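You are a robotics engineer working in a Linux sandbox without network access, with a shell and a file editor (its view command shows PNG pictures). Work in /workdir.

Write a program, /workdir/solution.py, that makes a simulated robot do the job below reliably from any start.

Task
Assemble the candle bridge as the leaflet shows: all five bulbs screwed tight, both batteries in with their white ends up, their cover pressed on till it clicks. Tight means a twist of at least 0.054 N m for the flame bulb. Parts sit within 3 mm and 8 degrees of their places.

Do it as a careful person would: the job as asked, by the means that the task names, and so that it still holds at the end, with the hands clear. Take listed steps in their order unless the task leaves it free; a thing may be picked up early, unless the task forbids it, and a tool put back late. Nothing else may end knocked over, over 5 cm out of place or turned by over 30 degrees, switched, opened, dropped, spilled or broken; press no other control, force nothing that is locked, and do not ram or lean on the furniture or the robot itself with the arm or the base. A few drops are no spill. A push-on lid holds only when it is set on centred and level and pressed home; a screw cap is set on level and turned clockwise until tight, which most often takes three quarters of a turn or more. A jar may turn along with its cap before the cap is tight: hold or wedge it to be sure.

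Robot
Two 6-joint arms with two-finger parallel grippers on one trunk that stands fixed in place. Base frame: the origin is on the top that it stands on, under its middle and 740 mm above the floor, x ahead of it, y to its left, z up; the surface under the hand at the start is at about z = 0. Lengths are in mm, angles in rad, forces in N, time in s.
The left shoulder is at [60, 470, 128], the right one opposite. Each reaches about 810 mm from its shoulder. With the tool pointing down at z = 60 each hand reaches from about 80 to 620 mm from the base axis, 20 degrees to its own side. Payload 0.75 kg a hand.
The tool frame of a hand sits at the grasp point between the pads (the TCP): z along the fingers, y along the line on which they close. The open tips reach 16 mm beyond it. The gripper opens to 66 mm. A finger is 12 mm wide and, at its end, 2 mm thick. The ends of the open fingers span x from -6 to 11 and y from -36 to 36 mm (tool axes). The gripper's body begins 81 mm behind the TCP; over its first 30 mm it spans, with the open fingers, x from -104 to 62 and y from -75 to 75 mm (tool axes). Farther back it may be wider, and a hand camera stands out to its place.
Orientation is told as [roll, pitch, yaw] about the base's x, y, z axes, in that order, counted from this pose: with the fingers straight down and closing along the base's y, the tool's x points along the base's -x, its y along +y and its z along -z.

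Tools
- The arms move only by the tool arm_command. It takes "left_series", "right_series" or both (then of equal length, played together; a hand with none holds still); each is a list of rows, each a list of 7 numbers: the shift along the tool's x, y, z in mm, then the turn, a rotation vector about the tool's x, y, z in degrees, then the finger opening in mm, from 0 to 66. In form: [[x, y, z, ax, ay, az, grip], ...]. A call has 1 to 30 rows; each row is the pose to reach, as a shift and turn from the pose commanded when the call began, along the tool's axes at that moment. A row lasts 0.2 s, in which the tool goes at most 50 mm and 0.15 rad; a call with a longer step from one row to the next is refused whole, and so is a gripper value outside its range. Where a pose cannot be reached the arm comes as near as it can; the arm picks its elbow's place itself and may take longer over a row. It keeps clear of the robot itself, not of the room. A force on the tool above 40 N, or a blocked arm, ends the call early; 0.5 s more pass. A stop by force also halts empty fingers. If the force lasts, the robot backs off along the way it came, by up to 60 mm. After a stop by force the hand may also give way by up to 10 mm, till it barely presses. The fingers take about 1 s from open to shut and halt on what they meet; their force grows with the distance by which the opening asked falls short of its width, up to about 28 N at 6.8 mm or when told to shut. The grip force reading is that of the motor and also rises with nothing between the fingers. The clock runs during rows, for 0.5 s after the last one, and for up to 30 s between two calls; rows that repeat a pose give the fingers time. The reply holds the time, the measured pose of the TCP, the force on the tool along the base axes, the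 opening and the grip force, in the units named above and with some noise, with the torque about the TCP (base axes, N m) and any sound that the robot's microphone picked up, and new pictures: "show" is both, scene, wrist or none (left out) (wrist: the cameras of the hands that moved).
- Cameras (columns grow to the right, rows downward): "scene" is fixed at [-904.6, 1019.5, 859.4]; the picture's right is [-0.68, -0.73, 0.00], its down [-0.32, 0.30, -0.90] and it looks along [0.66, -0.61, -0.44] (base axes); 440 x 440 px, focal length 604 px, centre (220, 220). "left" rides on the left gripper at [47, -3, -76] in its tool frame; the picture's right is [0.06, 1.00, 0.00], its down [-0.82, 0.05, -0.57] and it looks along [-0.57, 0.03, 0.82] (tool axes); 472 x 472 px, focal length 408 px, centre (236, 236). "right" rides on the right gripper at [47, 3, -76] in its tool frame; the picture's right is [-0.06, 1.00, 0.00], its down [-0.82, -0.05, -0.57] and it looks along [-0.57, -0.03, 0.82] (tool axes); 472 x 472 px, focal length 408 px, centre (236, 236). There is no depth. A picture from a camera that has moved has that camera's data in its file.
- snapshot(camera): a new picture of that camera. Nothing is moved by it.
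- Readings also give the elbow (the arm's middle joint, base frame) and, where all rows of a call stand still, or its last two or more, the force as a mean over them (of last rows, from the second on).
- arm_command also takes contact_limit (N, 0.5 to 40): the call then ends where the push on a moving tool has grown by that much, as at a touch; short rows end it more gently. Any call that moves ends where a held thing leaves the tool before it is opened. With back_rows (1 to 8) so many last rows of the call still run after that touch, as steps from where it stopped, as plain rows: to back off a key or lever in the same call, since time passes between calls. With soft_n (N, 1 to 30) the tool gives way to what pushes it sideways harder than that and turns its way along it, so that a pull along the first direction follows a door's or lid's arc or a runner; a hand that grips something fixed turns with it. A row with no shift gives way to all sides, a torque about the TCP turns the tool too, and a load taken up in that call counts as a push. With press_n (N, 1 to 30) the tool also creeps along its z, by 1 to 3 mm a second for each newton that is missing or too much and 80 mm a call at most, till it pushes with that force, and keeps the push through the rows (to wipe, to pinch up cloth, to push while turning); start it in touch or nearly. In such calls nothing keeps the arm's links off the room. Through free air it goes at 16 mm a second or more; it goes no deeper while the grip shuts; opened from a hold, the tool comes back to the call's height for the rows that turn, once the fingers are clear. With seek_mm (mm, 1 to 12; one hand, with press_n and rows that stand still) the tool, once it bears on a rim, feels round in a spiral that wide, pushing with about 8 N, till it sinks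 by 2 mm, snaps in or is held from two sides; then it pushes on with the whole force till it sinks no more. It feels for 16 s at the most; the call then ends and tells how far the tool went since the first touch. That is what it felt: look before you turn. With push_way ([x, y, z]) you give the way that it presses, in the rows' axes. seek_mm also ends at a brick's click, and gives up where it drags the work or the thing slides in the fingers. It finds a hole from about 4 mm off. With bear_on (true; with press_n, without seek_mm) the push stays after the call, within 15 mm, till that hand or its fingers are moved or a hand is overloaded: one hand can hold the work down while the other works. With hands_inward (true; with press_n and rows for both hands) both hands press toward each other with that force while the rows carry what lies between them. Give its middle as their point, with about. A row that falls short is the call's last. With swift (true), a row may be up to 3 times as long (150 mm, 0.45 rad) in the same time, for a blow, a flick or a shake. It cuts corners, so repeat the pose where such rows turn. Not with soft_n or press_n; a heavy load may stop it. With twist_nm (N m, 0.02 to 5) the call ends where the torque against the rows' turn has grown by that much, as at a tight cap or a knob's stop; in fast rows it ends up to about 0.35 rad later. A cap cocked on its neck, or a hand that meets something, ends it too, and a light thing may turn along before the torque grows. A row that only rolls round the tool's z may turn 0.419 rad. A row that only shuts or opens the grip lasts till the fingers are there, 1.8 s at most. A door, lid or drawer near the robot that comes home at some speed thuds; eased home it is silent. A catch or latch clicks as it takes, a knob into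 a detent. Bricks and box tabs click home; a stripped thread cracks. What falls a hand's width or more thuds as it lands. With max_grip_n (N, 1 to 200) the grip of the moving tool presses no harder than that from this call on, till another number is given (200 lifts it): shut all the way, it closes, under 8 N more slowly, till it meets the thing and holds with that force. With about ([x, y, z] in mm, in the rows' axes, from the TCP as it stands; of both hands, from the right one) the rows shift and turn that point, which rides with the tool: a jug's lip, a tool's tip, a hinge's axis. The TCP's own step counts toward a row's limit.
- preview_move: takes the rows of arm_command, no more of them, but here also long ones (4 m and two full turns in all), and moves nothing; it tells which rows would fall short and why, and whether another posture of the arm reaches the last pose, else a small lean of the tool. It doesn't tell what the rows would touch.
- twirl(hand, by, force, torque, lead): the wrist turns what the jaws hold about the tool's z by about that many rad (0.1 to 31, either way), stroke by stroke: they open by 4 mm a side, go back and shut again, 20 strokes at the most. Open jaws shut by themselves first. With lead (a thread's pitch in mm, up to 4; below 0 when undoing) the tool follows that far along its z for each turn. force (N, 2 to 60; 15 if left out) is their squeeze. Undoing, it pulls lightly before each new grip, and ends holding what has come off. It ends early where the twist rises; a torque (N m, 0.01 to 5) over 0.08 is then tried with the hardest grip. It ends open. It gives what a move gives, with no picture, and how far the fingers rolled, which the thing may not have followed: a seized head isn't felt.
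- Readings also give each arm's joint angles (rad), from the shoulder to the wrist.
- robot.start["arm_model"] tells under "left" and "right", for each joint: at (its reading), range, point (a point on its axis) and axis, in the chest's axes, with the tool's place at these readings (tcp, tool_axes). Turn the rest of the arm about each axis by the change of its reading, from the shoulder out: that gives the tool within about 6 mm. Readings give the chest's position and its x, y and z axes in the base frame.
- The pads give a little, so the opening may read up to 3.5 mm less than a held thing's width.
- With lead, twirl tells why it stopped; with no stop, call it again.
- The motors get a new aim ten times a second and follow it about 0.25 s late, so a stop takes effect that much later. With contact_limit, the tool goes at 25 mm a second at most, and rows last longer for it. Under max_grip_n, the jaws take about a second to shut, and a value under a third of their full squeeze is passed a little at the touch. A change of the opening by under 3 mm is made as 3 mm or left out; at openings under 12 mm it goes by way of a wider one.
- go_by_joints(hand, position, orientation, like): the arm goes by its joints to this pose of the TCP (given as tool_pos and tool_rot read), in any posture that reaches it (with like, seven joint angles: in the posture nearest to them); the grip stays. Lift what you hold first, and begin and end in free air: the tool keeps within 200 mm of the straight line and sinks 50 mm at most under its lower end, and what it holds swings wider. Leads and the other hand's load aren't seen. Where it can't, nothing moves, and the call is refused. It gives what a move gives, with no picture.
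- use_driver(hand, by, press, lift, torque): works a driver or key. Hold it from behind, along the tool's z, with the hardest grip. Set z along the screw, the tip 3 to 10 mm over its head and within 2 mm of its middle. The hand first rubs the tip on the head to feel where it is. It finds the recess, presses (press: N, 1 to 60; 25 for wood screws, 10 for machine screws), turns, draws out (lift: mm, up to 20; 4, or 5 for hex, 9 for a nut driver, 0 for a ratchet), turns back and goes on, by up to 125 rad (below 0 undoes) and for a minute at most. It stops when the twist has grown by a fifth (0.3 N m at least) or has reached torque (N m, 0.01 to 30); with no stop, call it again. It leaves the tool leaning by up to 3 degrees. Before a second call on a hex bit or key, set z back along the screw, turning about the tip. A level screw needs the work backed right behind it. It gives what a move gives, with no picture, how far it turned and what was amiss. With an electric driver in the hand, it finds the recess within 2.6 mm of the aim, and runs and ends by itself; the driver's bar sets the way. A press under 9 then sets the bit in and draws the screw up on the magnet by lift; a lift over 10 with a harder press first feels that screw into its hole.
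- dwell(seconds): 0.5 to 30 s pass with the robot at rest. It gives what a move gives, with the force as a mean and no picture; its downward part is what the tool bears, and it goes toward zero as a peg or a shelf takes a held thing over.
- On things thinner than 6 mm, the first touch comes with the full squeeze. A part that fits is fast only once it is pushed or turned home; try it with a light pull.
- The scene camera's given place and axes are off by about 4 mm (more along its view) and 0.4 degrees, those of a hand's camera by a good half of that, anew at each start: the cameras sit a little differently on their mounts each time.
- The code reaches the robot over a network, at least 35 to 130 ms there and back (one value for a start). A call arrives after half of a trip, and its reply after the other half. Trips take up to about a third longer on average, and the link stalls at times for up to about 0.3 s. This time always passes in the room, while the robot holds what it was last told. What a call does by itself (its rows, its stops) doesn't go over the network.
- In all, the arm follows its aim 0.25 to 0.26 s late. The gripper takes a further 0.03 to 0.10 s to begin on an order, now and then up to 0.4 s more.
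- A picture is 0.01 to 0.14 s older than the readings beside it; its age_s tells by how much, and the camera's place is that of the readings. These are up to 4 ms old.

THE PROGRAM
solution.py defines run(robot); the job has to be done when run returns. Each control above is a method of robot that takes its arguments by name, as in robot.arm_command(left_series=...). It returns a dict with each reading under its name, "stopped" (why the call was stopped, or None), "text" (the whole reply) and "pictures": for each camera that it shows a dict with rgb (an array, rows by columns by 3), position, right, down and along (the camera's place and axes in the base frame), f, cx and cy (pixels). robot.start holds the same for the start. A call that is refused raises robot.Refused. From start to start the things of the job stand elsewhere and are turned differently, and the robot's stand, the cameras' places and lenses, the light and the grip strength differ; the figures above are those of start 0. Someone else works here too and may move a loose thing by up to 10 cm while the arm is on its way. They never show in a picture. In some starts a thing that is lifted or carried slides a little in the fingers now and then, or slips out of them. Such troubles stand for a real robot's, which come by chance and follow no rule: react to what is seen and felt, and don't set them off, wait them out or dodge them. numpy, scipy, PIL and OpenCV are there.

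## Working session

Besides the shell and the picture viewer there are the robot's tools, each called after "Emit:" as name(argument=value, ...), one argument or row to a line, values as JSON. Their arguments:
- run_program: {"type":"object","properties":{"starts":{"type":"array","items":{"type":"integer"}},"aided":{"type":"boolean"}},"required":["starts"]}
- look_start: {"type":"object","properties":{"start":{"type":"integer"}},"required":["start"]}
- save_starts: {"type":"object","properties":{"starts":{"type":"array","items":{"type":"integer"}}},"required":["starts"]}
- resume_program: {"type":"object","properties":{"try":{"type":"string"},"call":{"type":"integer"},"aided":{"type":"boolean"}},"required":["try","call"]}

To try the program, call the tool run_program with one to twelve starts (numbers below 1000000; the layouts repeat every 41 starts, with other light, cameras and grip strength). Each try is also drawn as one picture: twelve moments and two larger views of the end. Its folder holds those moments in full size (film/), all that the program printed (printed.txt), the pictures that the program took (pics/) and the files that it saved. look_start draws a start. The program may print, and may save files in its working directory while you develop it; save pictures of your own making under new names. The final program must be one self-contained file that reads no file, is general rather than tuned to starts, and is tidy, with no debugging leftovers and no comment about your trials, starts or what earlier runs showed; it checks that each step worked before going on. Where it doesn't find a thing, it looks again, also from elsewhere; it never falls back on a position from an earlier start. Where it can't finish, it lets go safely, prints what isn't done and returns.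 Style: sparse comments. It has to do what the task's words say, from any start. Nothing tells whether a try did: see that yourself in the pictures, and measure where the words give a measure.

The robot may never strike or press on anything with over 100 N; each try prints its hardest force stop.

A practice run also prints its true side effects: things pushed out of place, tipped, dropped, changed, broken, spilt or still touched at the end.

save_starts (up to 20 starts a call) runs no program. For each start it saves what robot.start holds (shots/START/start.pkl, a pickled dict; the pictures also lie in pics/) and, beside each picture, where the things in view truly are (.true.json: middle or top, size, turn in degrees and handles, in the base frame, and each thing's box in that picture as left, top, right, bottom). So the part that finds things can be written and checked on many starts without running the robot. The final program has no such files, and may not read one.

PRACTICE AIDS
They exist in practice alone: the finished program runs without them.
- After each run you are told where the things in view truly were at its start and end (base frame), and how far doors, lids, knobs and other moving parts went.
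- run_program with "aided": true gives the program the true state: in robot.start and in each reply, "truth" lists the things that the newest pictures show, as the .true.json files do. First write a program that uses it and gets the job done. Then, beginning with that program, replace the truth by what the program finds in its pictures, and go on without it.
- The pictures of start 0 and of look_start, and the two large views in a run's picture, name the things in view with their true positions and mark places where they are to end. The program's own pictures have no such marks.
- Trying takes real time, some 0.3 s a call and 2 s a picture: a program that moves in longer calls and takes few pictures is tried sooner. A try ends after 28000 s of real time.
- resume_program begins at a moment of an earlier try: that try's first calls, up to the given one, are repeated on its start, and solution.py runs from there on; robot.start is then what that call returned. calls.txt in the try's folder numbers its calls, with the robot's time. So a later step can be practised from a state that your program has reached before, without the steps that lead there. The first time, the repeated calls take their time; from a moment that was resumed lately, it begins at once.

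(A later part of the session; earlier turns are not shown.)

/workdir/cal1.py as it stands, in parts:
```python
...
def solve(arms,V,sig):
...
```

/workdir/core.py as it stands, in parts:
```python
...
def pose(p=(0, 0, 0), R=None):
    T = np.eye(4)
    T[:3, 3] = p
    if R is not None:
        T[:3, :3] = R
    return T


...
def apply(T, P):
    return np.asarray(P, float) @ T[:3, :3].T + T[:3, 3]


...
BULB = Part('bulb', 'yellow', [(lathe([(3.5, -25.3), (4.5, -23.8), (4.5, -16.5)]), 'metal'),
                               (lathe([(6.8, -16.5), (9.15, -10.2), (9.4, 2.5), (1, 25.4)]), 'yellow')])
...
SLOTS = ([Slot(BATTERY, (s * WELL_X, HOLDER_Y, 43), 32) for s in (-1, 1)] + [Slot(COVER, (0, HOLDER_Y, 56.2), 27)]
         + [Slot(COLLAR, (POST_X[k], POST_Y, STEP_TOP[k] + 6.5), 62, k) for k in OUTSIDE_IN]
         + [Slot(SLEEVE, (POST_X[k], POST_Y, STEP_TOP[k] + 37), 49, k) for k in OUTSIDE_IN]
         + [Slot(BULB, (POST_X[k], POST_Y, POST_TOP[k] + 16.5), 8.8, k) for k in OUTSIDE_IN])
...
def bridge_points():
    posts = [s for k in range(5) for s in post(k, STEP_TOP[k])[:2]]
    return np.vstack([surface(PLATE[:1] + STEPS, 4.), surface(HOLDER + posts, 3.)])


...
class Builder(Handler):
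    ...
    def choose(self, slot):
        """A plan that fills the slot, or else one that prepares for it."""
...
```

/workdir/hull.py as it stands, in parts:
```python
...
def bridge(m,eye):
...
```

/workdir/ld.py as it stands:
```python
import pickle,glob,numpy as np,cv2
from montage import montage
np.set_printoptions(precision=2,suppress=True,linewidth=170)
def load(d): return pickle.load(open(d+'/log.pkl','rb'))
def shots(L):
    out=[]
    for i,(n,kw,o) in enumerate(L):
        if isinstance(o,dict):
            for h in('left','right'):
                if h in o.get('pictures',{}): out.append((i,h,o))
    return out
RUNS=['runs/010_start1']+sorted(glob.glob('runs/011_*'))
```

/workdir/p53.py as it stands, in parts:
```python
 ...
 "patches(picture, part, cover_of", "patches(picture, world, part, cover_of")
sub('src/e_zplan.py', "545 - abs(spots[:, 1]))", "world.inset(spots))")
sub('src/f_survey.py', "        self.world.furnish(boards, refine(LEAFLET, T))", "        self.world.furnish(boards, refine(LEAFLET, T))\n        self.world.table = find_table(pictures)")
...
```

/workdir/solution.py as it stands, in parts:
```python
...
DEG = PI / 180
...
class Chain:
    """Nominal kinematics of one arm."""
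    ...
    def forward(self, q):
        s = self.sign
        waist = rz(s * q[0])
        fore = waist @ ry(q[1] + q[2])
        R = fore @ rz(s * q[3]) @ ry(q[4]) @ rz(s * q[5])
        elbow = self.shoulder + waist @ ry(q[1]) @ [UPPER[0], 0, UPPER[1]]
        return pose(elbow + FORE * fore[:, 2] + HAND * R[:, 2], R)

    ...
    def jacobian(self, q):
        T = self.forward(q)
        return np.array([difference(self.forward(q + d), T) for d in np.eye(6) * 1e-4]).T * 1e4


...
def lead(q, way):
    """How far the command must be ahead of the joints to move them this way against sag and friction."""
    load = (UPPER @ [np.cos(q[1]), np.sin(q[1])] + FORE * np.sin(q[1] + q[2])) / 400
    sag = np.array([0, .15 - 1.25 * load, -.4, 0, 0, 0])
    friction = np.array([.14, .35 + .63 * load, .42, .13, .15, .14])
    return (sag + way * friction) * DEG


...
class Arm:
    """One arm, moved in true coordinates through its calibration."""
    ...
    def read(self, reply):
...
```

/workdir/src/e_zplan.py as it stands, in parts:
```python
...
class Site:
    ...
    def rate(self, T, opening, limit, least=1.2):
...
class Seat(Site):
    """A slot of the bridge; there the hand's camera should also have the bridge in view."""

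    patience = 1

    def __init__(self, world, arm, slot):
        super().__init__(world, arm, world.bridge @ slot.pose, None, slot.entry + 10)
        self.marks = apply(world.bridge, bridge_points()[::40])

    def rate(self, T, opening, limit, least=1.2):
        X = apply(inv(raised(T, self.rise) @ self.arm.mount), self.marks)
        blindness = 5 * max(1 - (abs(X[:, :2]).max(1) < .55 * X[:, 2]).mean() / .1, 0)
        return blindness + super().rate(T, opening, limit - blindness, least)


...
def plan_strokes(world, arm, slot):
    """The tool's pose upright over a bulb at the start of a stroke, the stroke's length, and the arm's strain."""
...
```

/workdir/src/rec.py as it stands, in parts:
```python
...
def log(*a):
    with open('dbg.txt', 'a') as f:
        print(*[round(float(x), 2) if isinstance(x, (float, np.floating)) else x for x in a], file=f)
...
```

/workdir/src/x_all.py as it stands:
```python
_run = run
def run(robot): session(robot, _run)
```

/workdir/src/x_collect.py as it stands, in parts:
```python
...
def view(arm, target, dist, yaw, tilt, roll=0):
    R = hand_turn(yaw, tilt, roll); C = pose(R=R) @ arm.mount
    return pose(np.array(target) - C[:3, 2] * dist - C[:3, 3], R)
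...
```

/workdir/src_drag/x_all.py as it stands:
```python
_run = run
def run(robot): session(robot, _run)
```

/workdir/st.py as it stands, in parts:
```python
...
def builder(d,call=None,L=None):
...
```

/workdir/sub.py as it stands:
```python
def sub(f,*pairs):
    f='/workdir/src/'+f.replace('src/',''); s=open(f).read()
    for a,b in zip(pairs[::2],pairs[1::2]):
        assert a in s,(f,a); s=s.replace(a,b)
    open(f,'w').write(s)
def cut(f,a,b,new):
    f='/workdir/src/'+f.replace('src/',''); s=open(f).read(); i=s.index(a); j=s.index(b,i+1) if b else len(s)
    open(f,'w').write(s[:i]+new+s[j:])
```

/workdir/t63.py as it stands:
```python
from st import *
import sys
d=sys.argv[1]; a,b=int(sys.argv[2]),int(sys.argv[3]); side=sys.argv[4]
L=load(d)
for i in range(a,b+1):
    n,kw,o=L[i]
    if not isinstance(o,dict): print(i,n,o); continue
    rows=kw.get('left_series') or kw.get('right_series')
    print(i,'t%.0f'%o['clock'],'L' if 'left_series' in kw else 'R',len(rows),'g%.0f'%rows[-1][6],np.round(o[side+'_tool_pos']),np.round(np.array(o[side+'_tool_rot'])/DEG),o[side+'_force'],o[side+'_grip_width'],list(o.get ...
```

```bash
cd /workdir && n=$(grep -n "not in its place" runs/049_start463/dbg.txt | head -1 | cut -d: -f1); sed -n "$((n-40)),$((n-10))p" runs/049_start463/dbg.txt | cut -c1-170; python3 t63.py runs/056_start627 399 420 left 2>&1 | cut -c1-170; cat t64.py
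```

```text
    load 0.73 72 [ 0.09  0.02 -0.13 -0.19  1.09  0.  ]
    bridge 0.65 856 [ 0.07 -0.87 -0.34  0.04 -0.03  0.54]
    stroke [-0.15  0.17  1.26] [-0.46  0.05 -0.29] [-0.02  0.05 -0.03 -0.03] 5.4 17.4
    bridge 0.61 812 [ 0.46  0.4  -0.02 -0.06  0.03 -0.48]
    stroke [-1.62 -0.45 -3.06] [-1.01 -1.96 -4.69] [0.   0.04 0.06 0.02] 5.4 17.6
    bridge 0.57 785 [-0.26 -1.84  0.03 -0.11 -0.01  0.14]
    stroke [-0.97 -0.65 -0.71] [-0.32 -0.88 -1.55] [-0.01  0.    0.08  0.   -0.01  0.06  0.11  0.2   0.19] 2.25 17.8
    bridge 0.58 575 [-0.27 -0.11  0.13  0.2   0.06 -0.75]
    seen bulb 0.76 81 4524 0.79 [-0.51  0.31  1.27 -0.15 -0.24 -0.01]
CHECKPOINT 416
SLOT 14 bulb
  pick bulb left [415.4  -64.88   9.6 ] up -0.01 lean 38 cost 14.81 score 0.71 60 [-0.36 -0.98 -0.25  0.7  -0.14 -0.01]
    at [ 0.8   0.09 -0.02 -0.02 -0.01  0.42] [-11.9  14.3   4.8]
    grip 17.4 21.0
    load 0.84 45 [-0.14  0.24  2.03 -0.49  3.61 -0.4 ]
    bridge 0.92 217 [-0.31  0.39 -0.88 -0.19 -0.06 -0.04]
    load 0.84 45 [-0.12  0.01  0.3  -0.2  -0.29 -0.13]
    bridge 0.91 184 [ 0.01  0.05  0.35  0.04 -0.03 -0.01]
    seat gap 10.57
    down 10 [-0.58 -0.67 -0.08  0.87  0.03 -0.68]
    down 5 [-0.57 -0.09  0.37  0.55  0.09 -0.33]
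    down -4.5 [ 0.69 -0.11  0.78 -0.39 -0.25  0.07] [  3.5 -10.1   2.4]
    load 0.78 45 [-0.01  0.02  0.06 -0.14 -0.02 -0.09]
HEARD thud
NOTE route 7.08 [40.0, 9.7, 40.0, 11.4]
    bridge 0.64 633 [ 0.45 -1.08 -0.21  0.31 -0.04 -0.14]
    bridge 0.57 637 [-0.16  0.75 -0.27  0.1  -0.05  0.23]
    bridge 0.62 614 [ 0.22 -0.54  0.29 -0.08  0.07 -0.19]
    seen bulb 0.21 48 4501 0.11 [-0.11  0.18  6.71 -0.12 -0.05  0.01]
NOTE not seen seated None
NOTE route 3.93 [9.5, 24.1, 10.5, 40.0]
399 t875 R 9 g32 [272. 365. 234.] [-1. -1. -2.] [1.4, 0.1, 0.2] 29.1 ['right']  
400 t879 R 14 g32 [272. 365. 234.] [-1. -1. -2.] [1.3, -0.2, -0.9] 29.1 []  
401 t883 L 18 g66 [420. -14.  49.] [  2. -53. -92.] [-10.4, 11.2, 3.5] 66.0 ['left']  
402 t885 L 5 g33 [422. -37.  39.] [  3. -52. -93.] [-4.3, 6.1, 3.9] 34.3 []  
403 t887 L 4 g33 [424. -47.  30.] [  3. -52. -93.] [-13.0, 13.5, 3.6] 34.3 []  
404 t888 L 6 g33 [421. -54.  25.] [  3. -52. -93.] [-5.0, 6.2, 5.3] 34.3 []  
405 t890 L 5 g33 [420. -57.  20.] [  2. -52. -92.] [-11.4, 13.4, 5.0] 34.3 []  
406 t891 L 1 g0 [421. -58.  20.] [  3. -52. -92.] [-11.5, 12.3, 3.6] 17.5 []  
407 t893 L 6 g0 [420. -58.  43.] [  3. -52. -92.] [-0.3, -1.0, -8.5] 17.5 []  
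408 t901 L 21 g0 [350. 242. 210.] [-10.  15.  52.] [12.5, -8.3, 2.1] 17.5 []  
409 t906 L 24 g0 [128. -94. 166.] [-1. 39. 73.] [-2.9, 16.4, -2.2] 17.5 ['left']  
410 t909 L 6 g0 [129. -96. 145.] [-1. 35. 72.] [-3.4, 17.6, -3.8] 17.5 ['left']  
411 t911 L 5 g0 [128. -95. 137.] [-0. 34. 73.] [-3.8, 16.6, -2.9] 17.5 []  
412 t912 L 4 g0 [127. -97. 135.] [-0. 34. 73.] [-3.0, 16.1, -1.8] 17.5 []  
413 t914 L 7 g0 [130. -97. 128.] [-1. 34. 73.] [-0.5, -3.3, 6.6] 17.5 []  
414 t916 L 5 g0 [129. -99. 126.] [-1. 36. 73.] [3.7, -9.9, 10.5] 17.5 []  
415 t917 L 1 g0 [129. -99. 126.] [-1. 36. 73.] [1.6, -8.1, 9.8] 17.5 ['left']  
416 t918 L 1 g0 [ 129. -102.  132.] [-1. 36. 73.] [-3.3, 11.7, -4.7] 17.5 []  
417 t919 L 1 g25 [ 130. -103.  133.] [-1. 36. 73.] [-3.9, 10.8, -3.6] 25.5 []  
418 t921 L 8 g25 [ 130. -104.  170.] [-1. 37. 73.] [-0.2, -0.4, -8.3] 25.5 ['left']  
419 t925 L 17 g25 [275. 365. 228.] [-1. -1. -1.] [10.5, -5.7, 4.1] 25.5 []  
420 t934 R 19 g32 [273. 367. 228.] [-1. -1. -1.] [6.7, -2.9, 1.9] 25.5 ['right']  
from st import *
import sys
d=sys.argv[1]; L=load(d); ims=[]
for a in sys.argv[2:]:
    i=int(a); o=L[i][2]; p=list(o['pictures'].values())[0]; im=np.ascontiguousarray(np.asarray(p['rgb'])[:,:,::-1]); cv2.putText(im,a,(5,25),0,.8,(0,255,255),2); ims.append(im)
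while len(ims)%3: ims.append(ims[0]*0)
cv2.imwrite('v.png',np.vstack([np.hstack(ims[k:k+3]) for k in range(0,len(ims),3)]))
```

```bash
cd /workdir && sed -n '/^def lead/,/^class/p' src/a_base.py; grep -n "STIFFNESS\|^LIMITS\|FRICTION\|^SAG" src/a_base.py; ls runs/05[0146]*/log.pkl | wc -l; cat > t72.py <<'E'
import glob,pickle,numpy as np
rows=[]
for f in sorted(glob.glob('runs/04[89]*/log.pkl')+glob.glob('runs/05[0146]*/log.pkl')):
    try: L=pickle.load(open(f,'rb'))
    except Exception: continue
    for i in range(2,len(L)-1):
        for s in ('left','right'):
            k=s+'_series'
            a,b=L[i][1].get(k),L[i+1][1].get(k)
            if a and b and len(a)==1 and len(b)==1 and a[0][6]==0 and b[0][6]>0 and np.abs(a[0][:3]).max()>1e-3 and isinstance(L[i+1][2],dict) and isinstance(L[i-1][2],dict):
                p=[np.array(L[j][2][s+'_tool_pos']) for j in (i-1,i,i+1)]
                q=L[i][2][s+'_joint angles']
                rows.append((f[5:17],i,s,L[i][2][s+'_grip_width'],q[3],*p[0],*(p[1]-p[0]),*(p[2]-p[1]),L[i-1][2][s+'_force'][2]))
    del L
pickle.dump(rows,open('rel.pkl','wb')); print(len(rows))
E
python3 t72.py
```

```text
def lead(q, way):
    """How far the command must be ahead of the joints to move them this way against sag and friction."""
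    load = (UPPER @ [np.cos(q[1]), np.sin(q[1])] + FORE * np.sin(q[1] + q[2])) / 400
    sag = np.array([0, .15 - 1.25 * load, -.4, 0, 0, 0])
    friction = np.array([.14, .35 + .63 * load, .42, .13, .15, .14])
    return (sag + way * friction) * DEG


104:LIMITS = np.array([[-3.0, 3.0], [-1.2, 1.15], [.42, 2.75], [-2.0, 2.0], [.22, 2.15], [-2.98, 2.98]])
149:STIFFNESS = np.array([70., 440., 380., 130., 60., 17.]) * 1000
40
1067
```

```bash
cd /workdir && cat > t73.py <<'E'
import pickle,numpy as np
np.set_printoptions(precision=1,suppress=True,linewidth=150)
R=pickle.load(open('rel.pkl','rb'))
A=np.array([r[3:] for r in R],float); side=np.array([r[2] for r in R])
w,el,p,d1,d2,fz=A[:,0],A[:,1],A[:,2:5],A[:,5:8],A[:,8:11],A[:,11]
kind=np.where(w<15.3,'batt',np.where(w<19,'bulb',np.where(w<25,'sleeve',np.where(w<42,'collar','other'))))
for k in np.unique(kind):
    for lo,hi in ((0,.6),(.6,.8),(.8,1.1),(1.1,3)):
        m=(kind==k)&(el>=lo)&(el<hi)
        if m.sum(): print(k,lo,hi,m.sum(),'relax dz',np.percentile(d1[m,2],[0,10,50,90,100]),'xy',np.percentile(np.hypot(*d1[m,:2].T),[50,90,100]),'open dz',np.percentile(d2[m,2],[0,50,100]),'xy',np.percentile(np.hypot(*d2[m,:2].T),[50,100]))
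m=(kind=='bulb')&(d1[:,2]>1.8)
for i in np.flatnonzero(m): print(R[i][:3],round(el[i],2),p[i],d1[i],d2[i],fz[i])
E
python3 t73.py
```

```text
batt 0.6 0.8 3 relax dz [0.  0.  0.2 0.7 0.8] xy [0.2 0.5 0.6] open dz [-0.2  0.   0.5] xy [0.2 0.8]
batt 0.8 1.1 2 relax dz [0.  0.  0.2 0.3 0.3] xy [0.6 1.  1.1] open dz [0.1 0.3 0.5] xy [0.6 1. ]
batt 1.1 3 121 relax dz [-1.2 -0.6 -0.1  0.1  1.4] xy [0.2 0.5 1.7] open dz [-2.   0.1  1.8] xy [0.3 1.8]
bulb 0.6 0.8 2 relax dz [0. 0. 0. 0. 0.] xy [0.1 0.1 0.1] open dz [-1.4 -0.7  0. ] xy [0.1 0.1]
bulb 0.8 1.1 49 relax dz [-0.1  0.   0.1  0.8  2.3] xy [0.1 0.6 1.2] open dz [-1.2  0.2  1.2] xy [0.4 1.6]
bulb 1.1 3 254 relax dz [-0.5 -0.1  0.   0.1  5.5] xy [0.1 0.3 2.5] open dz [-1.2  0.1  1.1] xy [0.3 1.9]
collar 0.8 1.1 180 relax dz [-1.5 -0.2  0.   0.7  4.8] xy [0.1 0.5 1.1] open dz [-1.9  0.1  1.7] xy [0.3 2.2]
collar 1.1 3 112 relax dz [-0.9 -0.2  0.   0.2  2.1] xy [0.1 0.4 1.1] open dz [-0.6  0.1  2. ] xy [0.4 1.9]
other 1.1 3 62 relax dz [-0.2 -0.1  0.1  0.3  0.5] xy [0.1 0.2 0.4] open dz [-1.1  0.1  1.3] xy [0.2 1.7]
sleeve 0.8 1.1 44 relax dz [-0.6 -0.2  0.   0.8  1.5] xy [0.1 0.4 1. ] open dz [-1.   0.1  1.5] xy [0.3 1.4]
sleeve 1.1 3 238 relax dz [-2.5 -0.2  0.   0.2  2. ] xy [0.1 0.4 1.1] open dz [-1.   0.2  1.6] xy [0.4 2.3]
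('051_start541', 345, 'right') 0.87 [353.2 -30.2 125.7] [ 0.1 -0.1  2.3] [0.4 0.5 0. ] 3.3
('056_start627', 416, 'left') 1.41 [128.9 -99.1 126.3] [ 0.2 -2.5  5.5] [ 0.4 -1.   1.1] 9.8
```

```bash
cd /workdir && python3 t63.py runs/049_start463 425 436 left 2>&1 | cut -c1-170; python3 t64.py runs/056_start627 410 415 418; cp v.png v1.png; python3 - <<'E'
from st import *
L=load('runs/049_start463')
print([i for i in range(425,437) if L[i][2].get('pictures')])
E
```

```text
425 t1150 L 21 g0 [349. 243. 210.] [-10.  15.  52.] [11.5, -8.6, 1.8] 17.4 []  
426 t1156 L 24 g0 [128. -95. 169.] [-1. 39. 73.] [-2.0, 15.6, -2.0] 17.4 ['left']  
427 t1159 L 6 g0 [128. -95. 145.] [-2. 35. 72.] [-3.7, 17.2, -3.3] 17.4 ['left']  
428 t1162 L 4 g0 [128. -96. 139.] [-1. 35. 72.] [-2.6, 10.1, -0.4] 17.4 []  
429 t1163 L 4 g0 [128. -95. 135.] [-2. 35. 72.] [4.1, -18.0, 0.7] 17.4 []  
430 t1165 L 6 g0 [129. -94. 125.] [-2. 36. 72.] [3.5, -10.1, 2.4] 17.4 []  
431 t1166 L 1 g0 [129. -94. 125.] [-2. 36. 72.] [2.3, -9.7, 1.9] 17.4 ['left']  
432 t1168 L 1 g0 [129. -94. 125.] [-2. 36. 73.] [1.3, -7.5, 0.6] 17.4 []  
433 t1169 L 1 g25 [129. -94. 125.] [-3. 36. 72.] [0.1, 4.4, -2.7] 24.4 [] thud 
434 t1172 L 8 g25 [129. -95. 162.] [-3. 36. 72.] [-0.4, -1.0, -7.5] 24.4 ['left']  
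435 t1176 L 17 g25 [272. 364. 229.] [-1. -1. -1.] [8.8, -6.0, 4.6] 24.4 []  
436 t1186 R 19 g32 [271. 366. 228.] [-1. -1. -1.] [6.4, -3.4, 0.6] 24.4 ['right']  
[426, 427, 431, 434, 436]
```

```bash
cd /workdir && python3 t64.py runs/049_start463 427 431 434; python3 -c "
import cv2,numpy as np
cv2.imwrite('v.png',np.vstack([cv2.imread('v1.png'),cv2.imread('v.png')]))"
```

```text
(no output)
```

View /workdir/v.png

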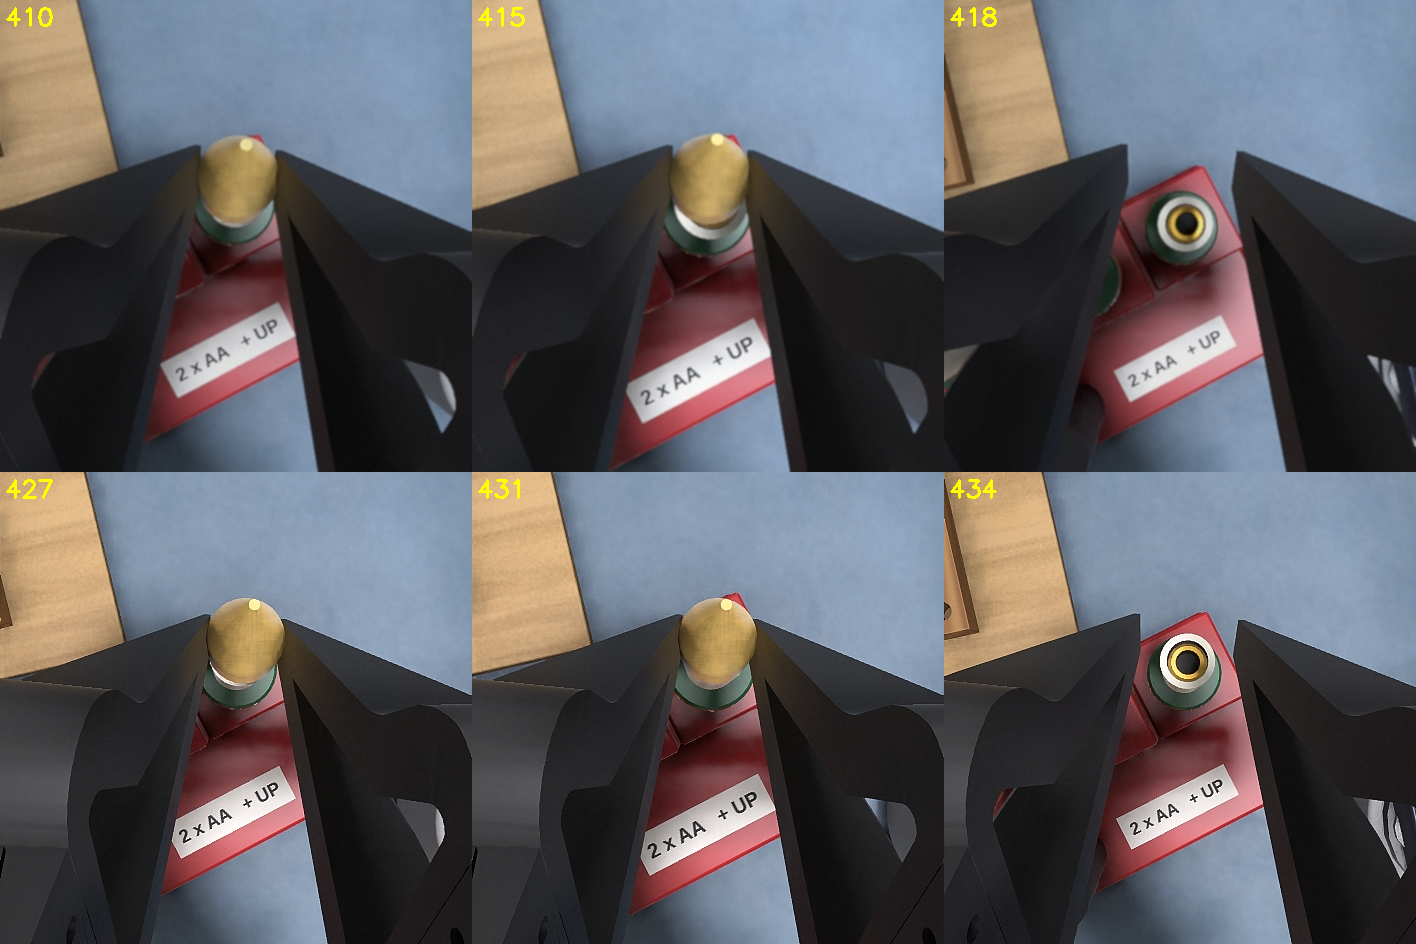

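```bash
cd /workdir && cat > t74.py <<'E'
from st import *
import sys
from solution import *
d=sys.argv[1]; L=load(d); side=sys.argv[4]
ch=Chain(side); np.set_printoptions(precision=2,suppress=True,linewidth=170)
class R: pass
r=R(); r.start=L[0][2]; arm=Arm(r,side)
prev=None
for i in range(int(sys.argv[2]),int(sys.argv[3])):
    rows=L[i][1].get(side+'_series')
    arm.read(L[i][2])
    if rows and prev is not None:
        J=ch.jacobian(arm.q); T=ch.forward(arm.q); row=np.array(rows[-1])
        dq=np.linalg.solve(J,np.r_[T[:3,:3]@row[:3],T[:3,:3]@row[3:6]*DEG])
        print(i,len(rows),'cmd',dq/DEG,'moved',(arm.q-prev)/DEG,arm.force)
    prev=arm.q.copy()
print(arm.q, lead(arm.q,0)/DEG, (lead(arm.q,1)-lead(arm.q,0))/DEG)
E
python3 t74.py runs/056_start627 409 419 left; python3 t74.py runs/049_start463 426 435 left
```

```text
410 6 cmd [ 0.49  2.43 -1.1  -3.33  1.66  1.84] moved [ 0.59  2.58 -1.48 -3.52  1.33  1.91] [-3.4 17.6 -3.8]
411 5 cmd [ 0.12  0.62  0.44 -0.31  0.13  0.59] moved [ 0.06  0.74 -0.09 -0.3   0.51  0.61] [-3.8 16.6 -2.9]
412 4 cmd [ 0.04  0.49 -0.09  0.31 -0.49 -0.33] moved [ 0.14  0.56 -0.44 -0.01  0.08  0.2 ] [-3.  16.1 -1.8]
413 7 cmd [-0.32  0.16  2.1   0.78 -2.48 -1.15] moved [-0.27  0.15  1.38  0.82 -2.02 -1.3 ] [-0.5 -3.3  6.6]
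414 5 cmd [-0.06  0.24  0.41  1.02 -0.51 -1.05] moved [-0.02  0.09  0.56  1.31 -1.39 -1.  ] [ 3.7 -9.9 10.5]
415 1 cmd [-0. -0.  0.  0.  0.  0.] moved [0. 0. 0. 0. 0. 0.] [ 1.6 -8.1  9.8]
416 1 cmd [-0.02 -1.27 -0.96  0.23 -0.17  0.04] moved [-0.   -0.02 -0.88 -0.07  0.48  0.04] [-3.3 11.7 -4.7]
417 1 cmd [-0. -0.  0.  0.  0.  0.] moved [-0.01  0.01 -0.13  0.07 -0.19 -0.06] [-3.9 10.8 -3.6]
418 8 cmd [-0.03 -2.4  -6.14 -1.87  6.03  2.9 ] moved [-0.11 -1.55 -4.62 -1.74  5.29  2.7 ] [-0.2 -0.4 -8.3]
[1.35 0.41 1.33 0.38 0.86 2.46] [ 0.   -1.32 -0.4   0.    0.    0.  ] [0.14 1.09 0.42 0.13 0.15 0.14]
427 6 cmd [ 0.62  2.2  -0.2  -3.64  0.93  1.71] moved [ 0.77  2.48 -0.77 -3.79  0.9   2.  ] [-3.7 17.2 -3.3]
428 4 cmd [ 0.04  0.57  0.37 -0.11 -0.11 -0.32] moved [ 0.02  0.73 -0.23  0.23  0.16 -0.65] [-2.6 10.1 -0.4]
429 4 cmd [-0.16 -2.49  2.04  0.86 -2.1  -0.52] moved [ 0.02 -0.12  1.22  0.4  -1.44 -0.28] [  4.1 -18.    0.7]
430 6 cmd [ 0.18  1.22  1.99  0.85 -2.74 -1.04] moved [ 0.   -0.07  2.28  0.79 -3.13 -1.13] [  3.5 -10.1   2.4]
431 1 cmd [-0. -0.  0.  0.  0.  0.] moved [ 0.01 -0.    0.02  0.    0.    0.  ] [ 2.3 -9.7  1.9]
432 1 cmd [-0.15 -0.07 -0.37 -0.16 -0.01  0.01] moved [-0.   -0.03  0.06  0.02 -0.01  0.21] [ 1.3 -7.5  0.6]
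433 1 cmd [-0. -0.  0.  0.  0.  0.] moved [ 0.   -0.01 -0.02 -0.28  0.   -0.01] [ 0.1  4.4 -2.7]
434 8 cmd [ 0.01 -2.57 -4.93 -2.19  5.81  3.03] moved [ 0.05 -1.93 -4.18 -2.21  5.32  3.2 ] [-0.4 -1.  -7.5]
[1.36 0.38 1.4  0.35 0.81 2.47] [ 0.   -1.29 -0.4   0.    0.    0.  ] [0.14 1.07 0.42 0.13 0.15 0.14]
```

```bash
cd /workdir && python3 - <<'E'
from sub import sub
sub('e_zplan.py', '''    """A slot of the bridge; there the hand's camera should also have the bridge in view."""
''', '''    """A slot of the bridge. There the hand should have the bridge in its camera's view, and be able to turn a bulb."""
''', '''        self.marks = apply(world.bridge, bridge_points()[::40])
''', '''        self.marks = apply(world.bridge, bridge_points()[::40])
        self.handover = 7 * (slot.part is BULB and plan_strokes(world, arm, slot)[2] == np.inf)
''', '''        blindness = 5 * max(1 - (abs(X[:, :2]).max(1) < .55 * X[:, 2]).mean() / .1, 0)
        return blindness + super().rate(T, opening, limit - blindness, least)
''', '''        extra = self.handover + 5 * max(1 - (abs(X[:, :2]).max(1) < .55 * X[:, 2]).mean() / .1, 0)
        return extra + super().rate(T, opening, limit - extra, least)
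''')
E
./build.sh x_all.py; cat st.py; cat > t75.py <<'E'
from st import *
import time
for d,call in (('runs/056_start627',399),('runs/049_start463',416)):
    L=load(d); s=builder(d,call,L); t=time.time()
    plan,direct=s.choose(SLOTS[14])
    print(d,direct,plan.target.arm.side,plan.grasp.lean/DEG,plan.cost,plan.thing.at,plan.target.pose[:3,3],time.time()-t)
E
python3 t75.py
```

```text
"""Offline: a Builder as it was at a checkpoint of a run."""
from ld import *
import core, time
from core import *
core.log=lambda *a: None
core.peek=lambda *a,**k: None
class R:
    def __init__(s,o): s.start=o
def states(d): return pickle.load(open(d+'/states.pkl','rb'))
def builder(d,call=None,L=None):
    S=states(d); st=S[min(S) if call is None else call]; L=L or load(d)
    s=Builder(R(L[0][2])); w=s.world
    for a,(e,c,o,held,hold) in zip(s.arms,st['arms']):
        a.read(L[st['call']][2]); a.tune(e); a.calibrated=True; a.command,a.opening=c,o
    w.bridge=st['bridge']; w.furnish(st['boards'],st['leaflet'])
    w.things=[Thing(PARTS[k],T) for k,T in st['things']]; w.seated={SLOTS[k]:T for k,T in st['seated'].items()}
    s.L=L
    if 'casts' in st:
        for a,c in zip(s.arms,st['casts']): a.cast=c
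    else:
        for a in s.arms:
            a.calibrated=False; n=0
            for i in range(1,min(S)+1):
                if n<7 and isinstance(L[i][2],dict) and a.side in L[i][2].get('pictures',{}): pic(s,i,a.side); n+=1
            a.calibrated=True; a.read(L[st['call']][2])
    w.table=st['table'] if 'table' in st else find_table([pic(s,i) for i in range(1,min(S)+1) if isinstance(L[i][2],dict) and L[i][2].get('pictures')])
    for a in s.arms: a.read(L[st['call']][2])
    return s
def pic(s,i,side=None):
    o=s.L[i][2]
    for a in s.arms:
        if a.side in o.get('pictures',{}) and side in (None,a.side):
            a.read(o); return Picture(a,o['pictures'][a.side])
runs/056_start627 False left 52.0 15.241749981664213 [415.52 -65.04  10.42] [315.  145.    9.4] 3.337719440460205
runs/049_start463 False right -105.0 12.62106622817802 [415.4  -64.88   9.6 ] [ 405.  -305.    17.4] 4.53980278968811
```

```bash
cd /workdir && for s in 620 628 636 644; do echo == $s; grep -B4 -A3 "TROUBLE" runs/056_start$s/dbg.txt | cut -c1-175; done; grep -c STALLED runs/056*/dbg.txt
```

```text
== 620
SLOT 3 collar
  pick collar left [241.6  192.04  15.67] up 1.00 lean 20 cost 6.77 score 0.98 174 [ 0.06  0.22 -0.31  0.09 -0.02  2.01]
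    at [ 0.05  0.45 -0.11 -0.2  -0.07 -0.14] [ 0.7 -2.7  5.4]
    grip 0.0 26.3
TROUBLE the collar was missed pick
lead collar [241.66 192.25  15.36]
  new collar [215.55 236.67  14.56] 1.0 0.95
  pick collar left [349.2  201.75  16.11] up 1.00 lean 20 cost 6.94 score 0.95 174 [ 0.28  0.57 -0.22  0.06  0.03 -0.89]
== 628
  gone battery [ 564.23 -382.68    7.13] 0.0
  new battery [ 578.18 -432.05    8.03] 0.0 0.63
  pick battery right [ 564.23 -382.68    7.13] up 0.02 lean -90 cost 6.73 score 0.0 139 [-1.46  0.81 -0.14 -0.04  1.02  0.57]
      peek peek_01_pick.png
TROUBLE the battery is not where it was pick
lead battery [ 564.23 -382.68    7.13]
  gone battery [ 578.18 -432.05    8.03] 0.03
  new battery [ 595.74 -459.25    7.28] -0.0 0.88
  pick battery right [ 578.18 -432.05    8.03] up 0.00 lean -90 cost 6.18 score 0.0 135 [ 0.79  0.92 -1.02  0.07  0.14 -5.28]
      peek peek_02_pick.png
TROUBLE the battery is not where it was pick
lead battery [ 578.18 -432.05    8.03]
  pick battery right [ 595.74 -459.25    7.28] up -0.00 lean 90 cost 6.61 score 0.8 140 [ 0.37 -0.24  1.16 -1.24 -1.88 -0.12]
    at [-0.36  0.51 -0.18  0.22 -0.44 -0.05] [6.5 0.3 5.9]
== 636
  gone collar [261.94 244.28  13.13] 0.25
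  new collar [242.23 231.46  15.15] 1.0 0.81
  pick collar left [261.94 244.28  13.13] up 1.00 lean 20 cost 6.58 score 0.0 126 [ 1.    1.63  1.33  0.09 -0.04 -0.56]
      peek peek_01_pick.png
TROUBLE the collar is not where it was pick
lead collar [261.94 244.28  13.13]
  gone collar [242.23 231.46  15.15] 0.0
  new collar [179.45 200.32  11.78] 1.0 0.77
  pick collar left [242.23 231.46  15.15] up 1.00 lean 20 cost 6.63 score 0.0 174 [ 0.05  1.02 -0.76 -0.02 -0.11  0.28]
      peek peek_02_pick.png
TROUBLE the collar is not where it was pick
lead collar [242.23 231.46  15.15]
  pick collar left [ 69.19 226.2    6.22] up 1.00 lean 20 cost 7.15 score 0.97 175 [ 0.73  0.26  0.01  0.09  0.06 -1.64]
    at [-0.73  0.03  0.6  -0.36  0.14  0.13] [ 1.5 -1.9  6. ]
--
    bridge 0.68 784 [ 0.46  0.09  0.36  0.   -0.03  0.01]
    seen collar 0.69 101 8465 0.85 [-0.14 -0.44  0.75 -0.26 -0.47  0.12]
CHECKPOINT 213
SLOT 7 collar
TROUBLE no collar can be taken choose
lead collar [179.45 200.32  11.78]
  new collar [180.82 200.97  13.97] 1.0 0.93
  pick collar left [180.82 200.97  13.97] up 1.00 lean 10 cost 5.31 score 0.93 175 [-0.25  0.8   0.37  0.02  0.03 -2.65]
== 644
NOTE route 7.5 [7.2, 40.0, 14.0, 40.0]
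  gone collar [142.23 263.07   9.26] 0.0
  pick collar left [142.23 263.07   9.26] up 0.96 lean 20 cost 9.98 score 0.0 148 [ 1.11  0.23 -2.72  0.65 16.33 -0.94]
      peek peek_02_pick.png
TROUBLE the collar is not where it was pick
lead collar [142.23 263.07   9.26]
  new collar [ 97.05 292.17   6.4 ] 1.0 0.87
  pick collar left [ 97.05 292.17   6.4 ] up 1.00 lean 20 cost 9.36 score 0.91 175 [-1.21 -0.45  0.6  -0.03  0.04 -4.31]
runs/056_start616/dbg.txt:1
runs/056_start620/dbg.txt:1
runs/056_start624/dbg.txt:0
runs/056_start627/dbg.txt:0
runs/056_start628/dbg.txt:0
runs/056_start632/dbg.txt:0
runs/056_start636/dbg.txt:2
runs/056_start640/dbg.txt:0
runs/056_start644/dbg.txt:0
runs/056_start648/dbg.txt:0
```

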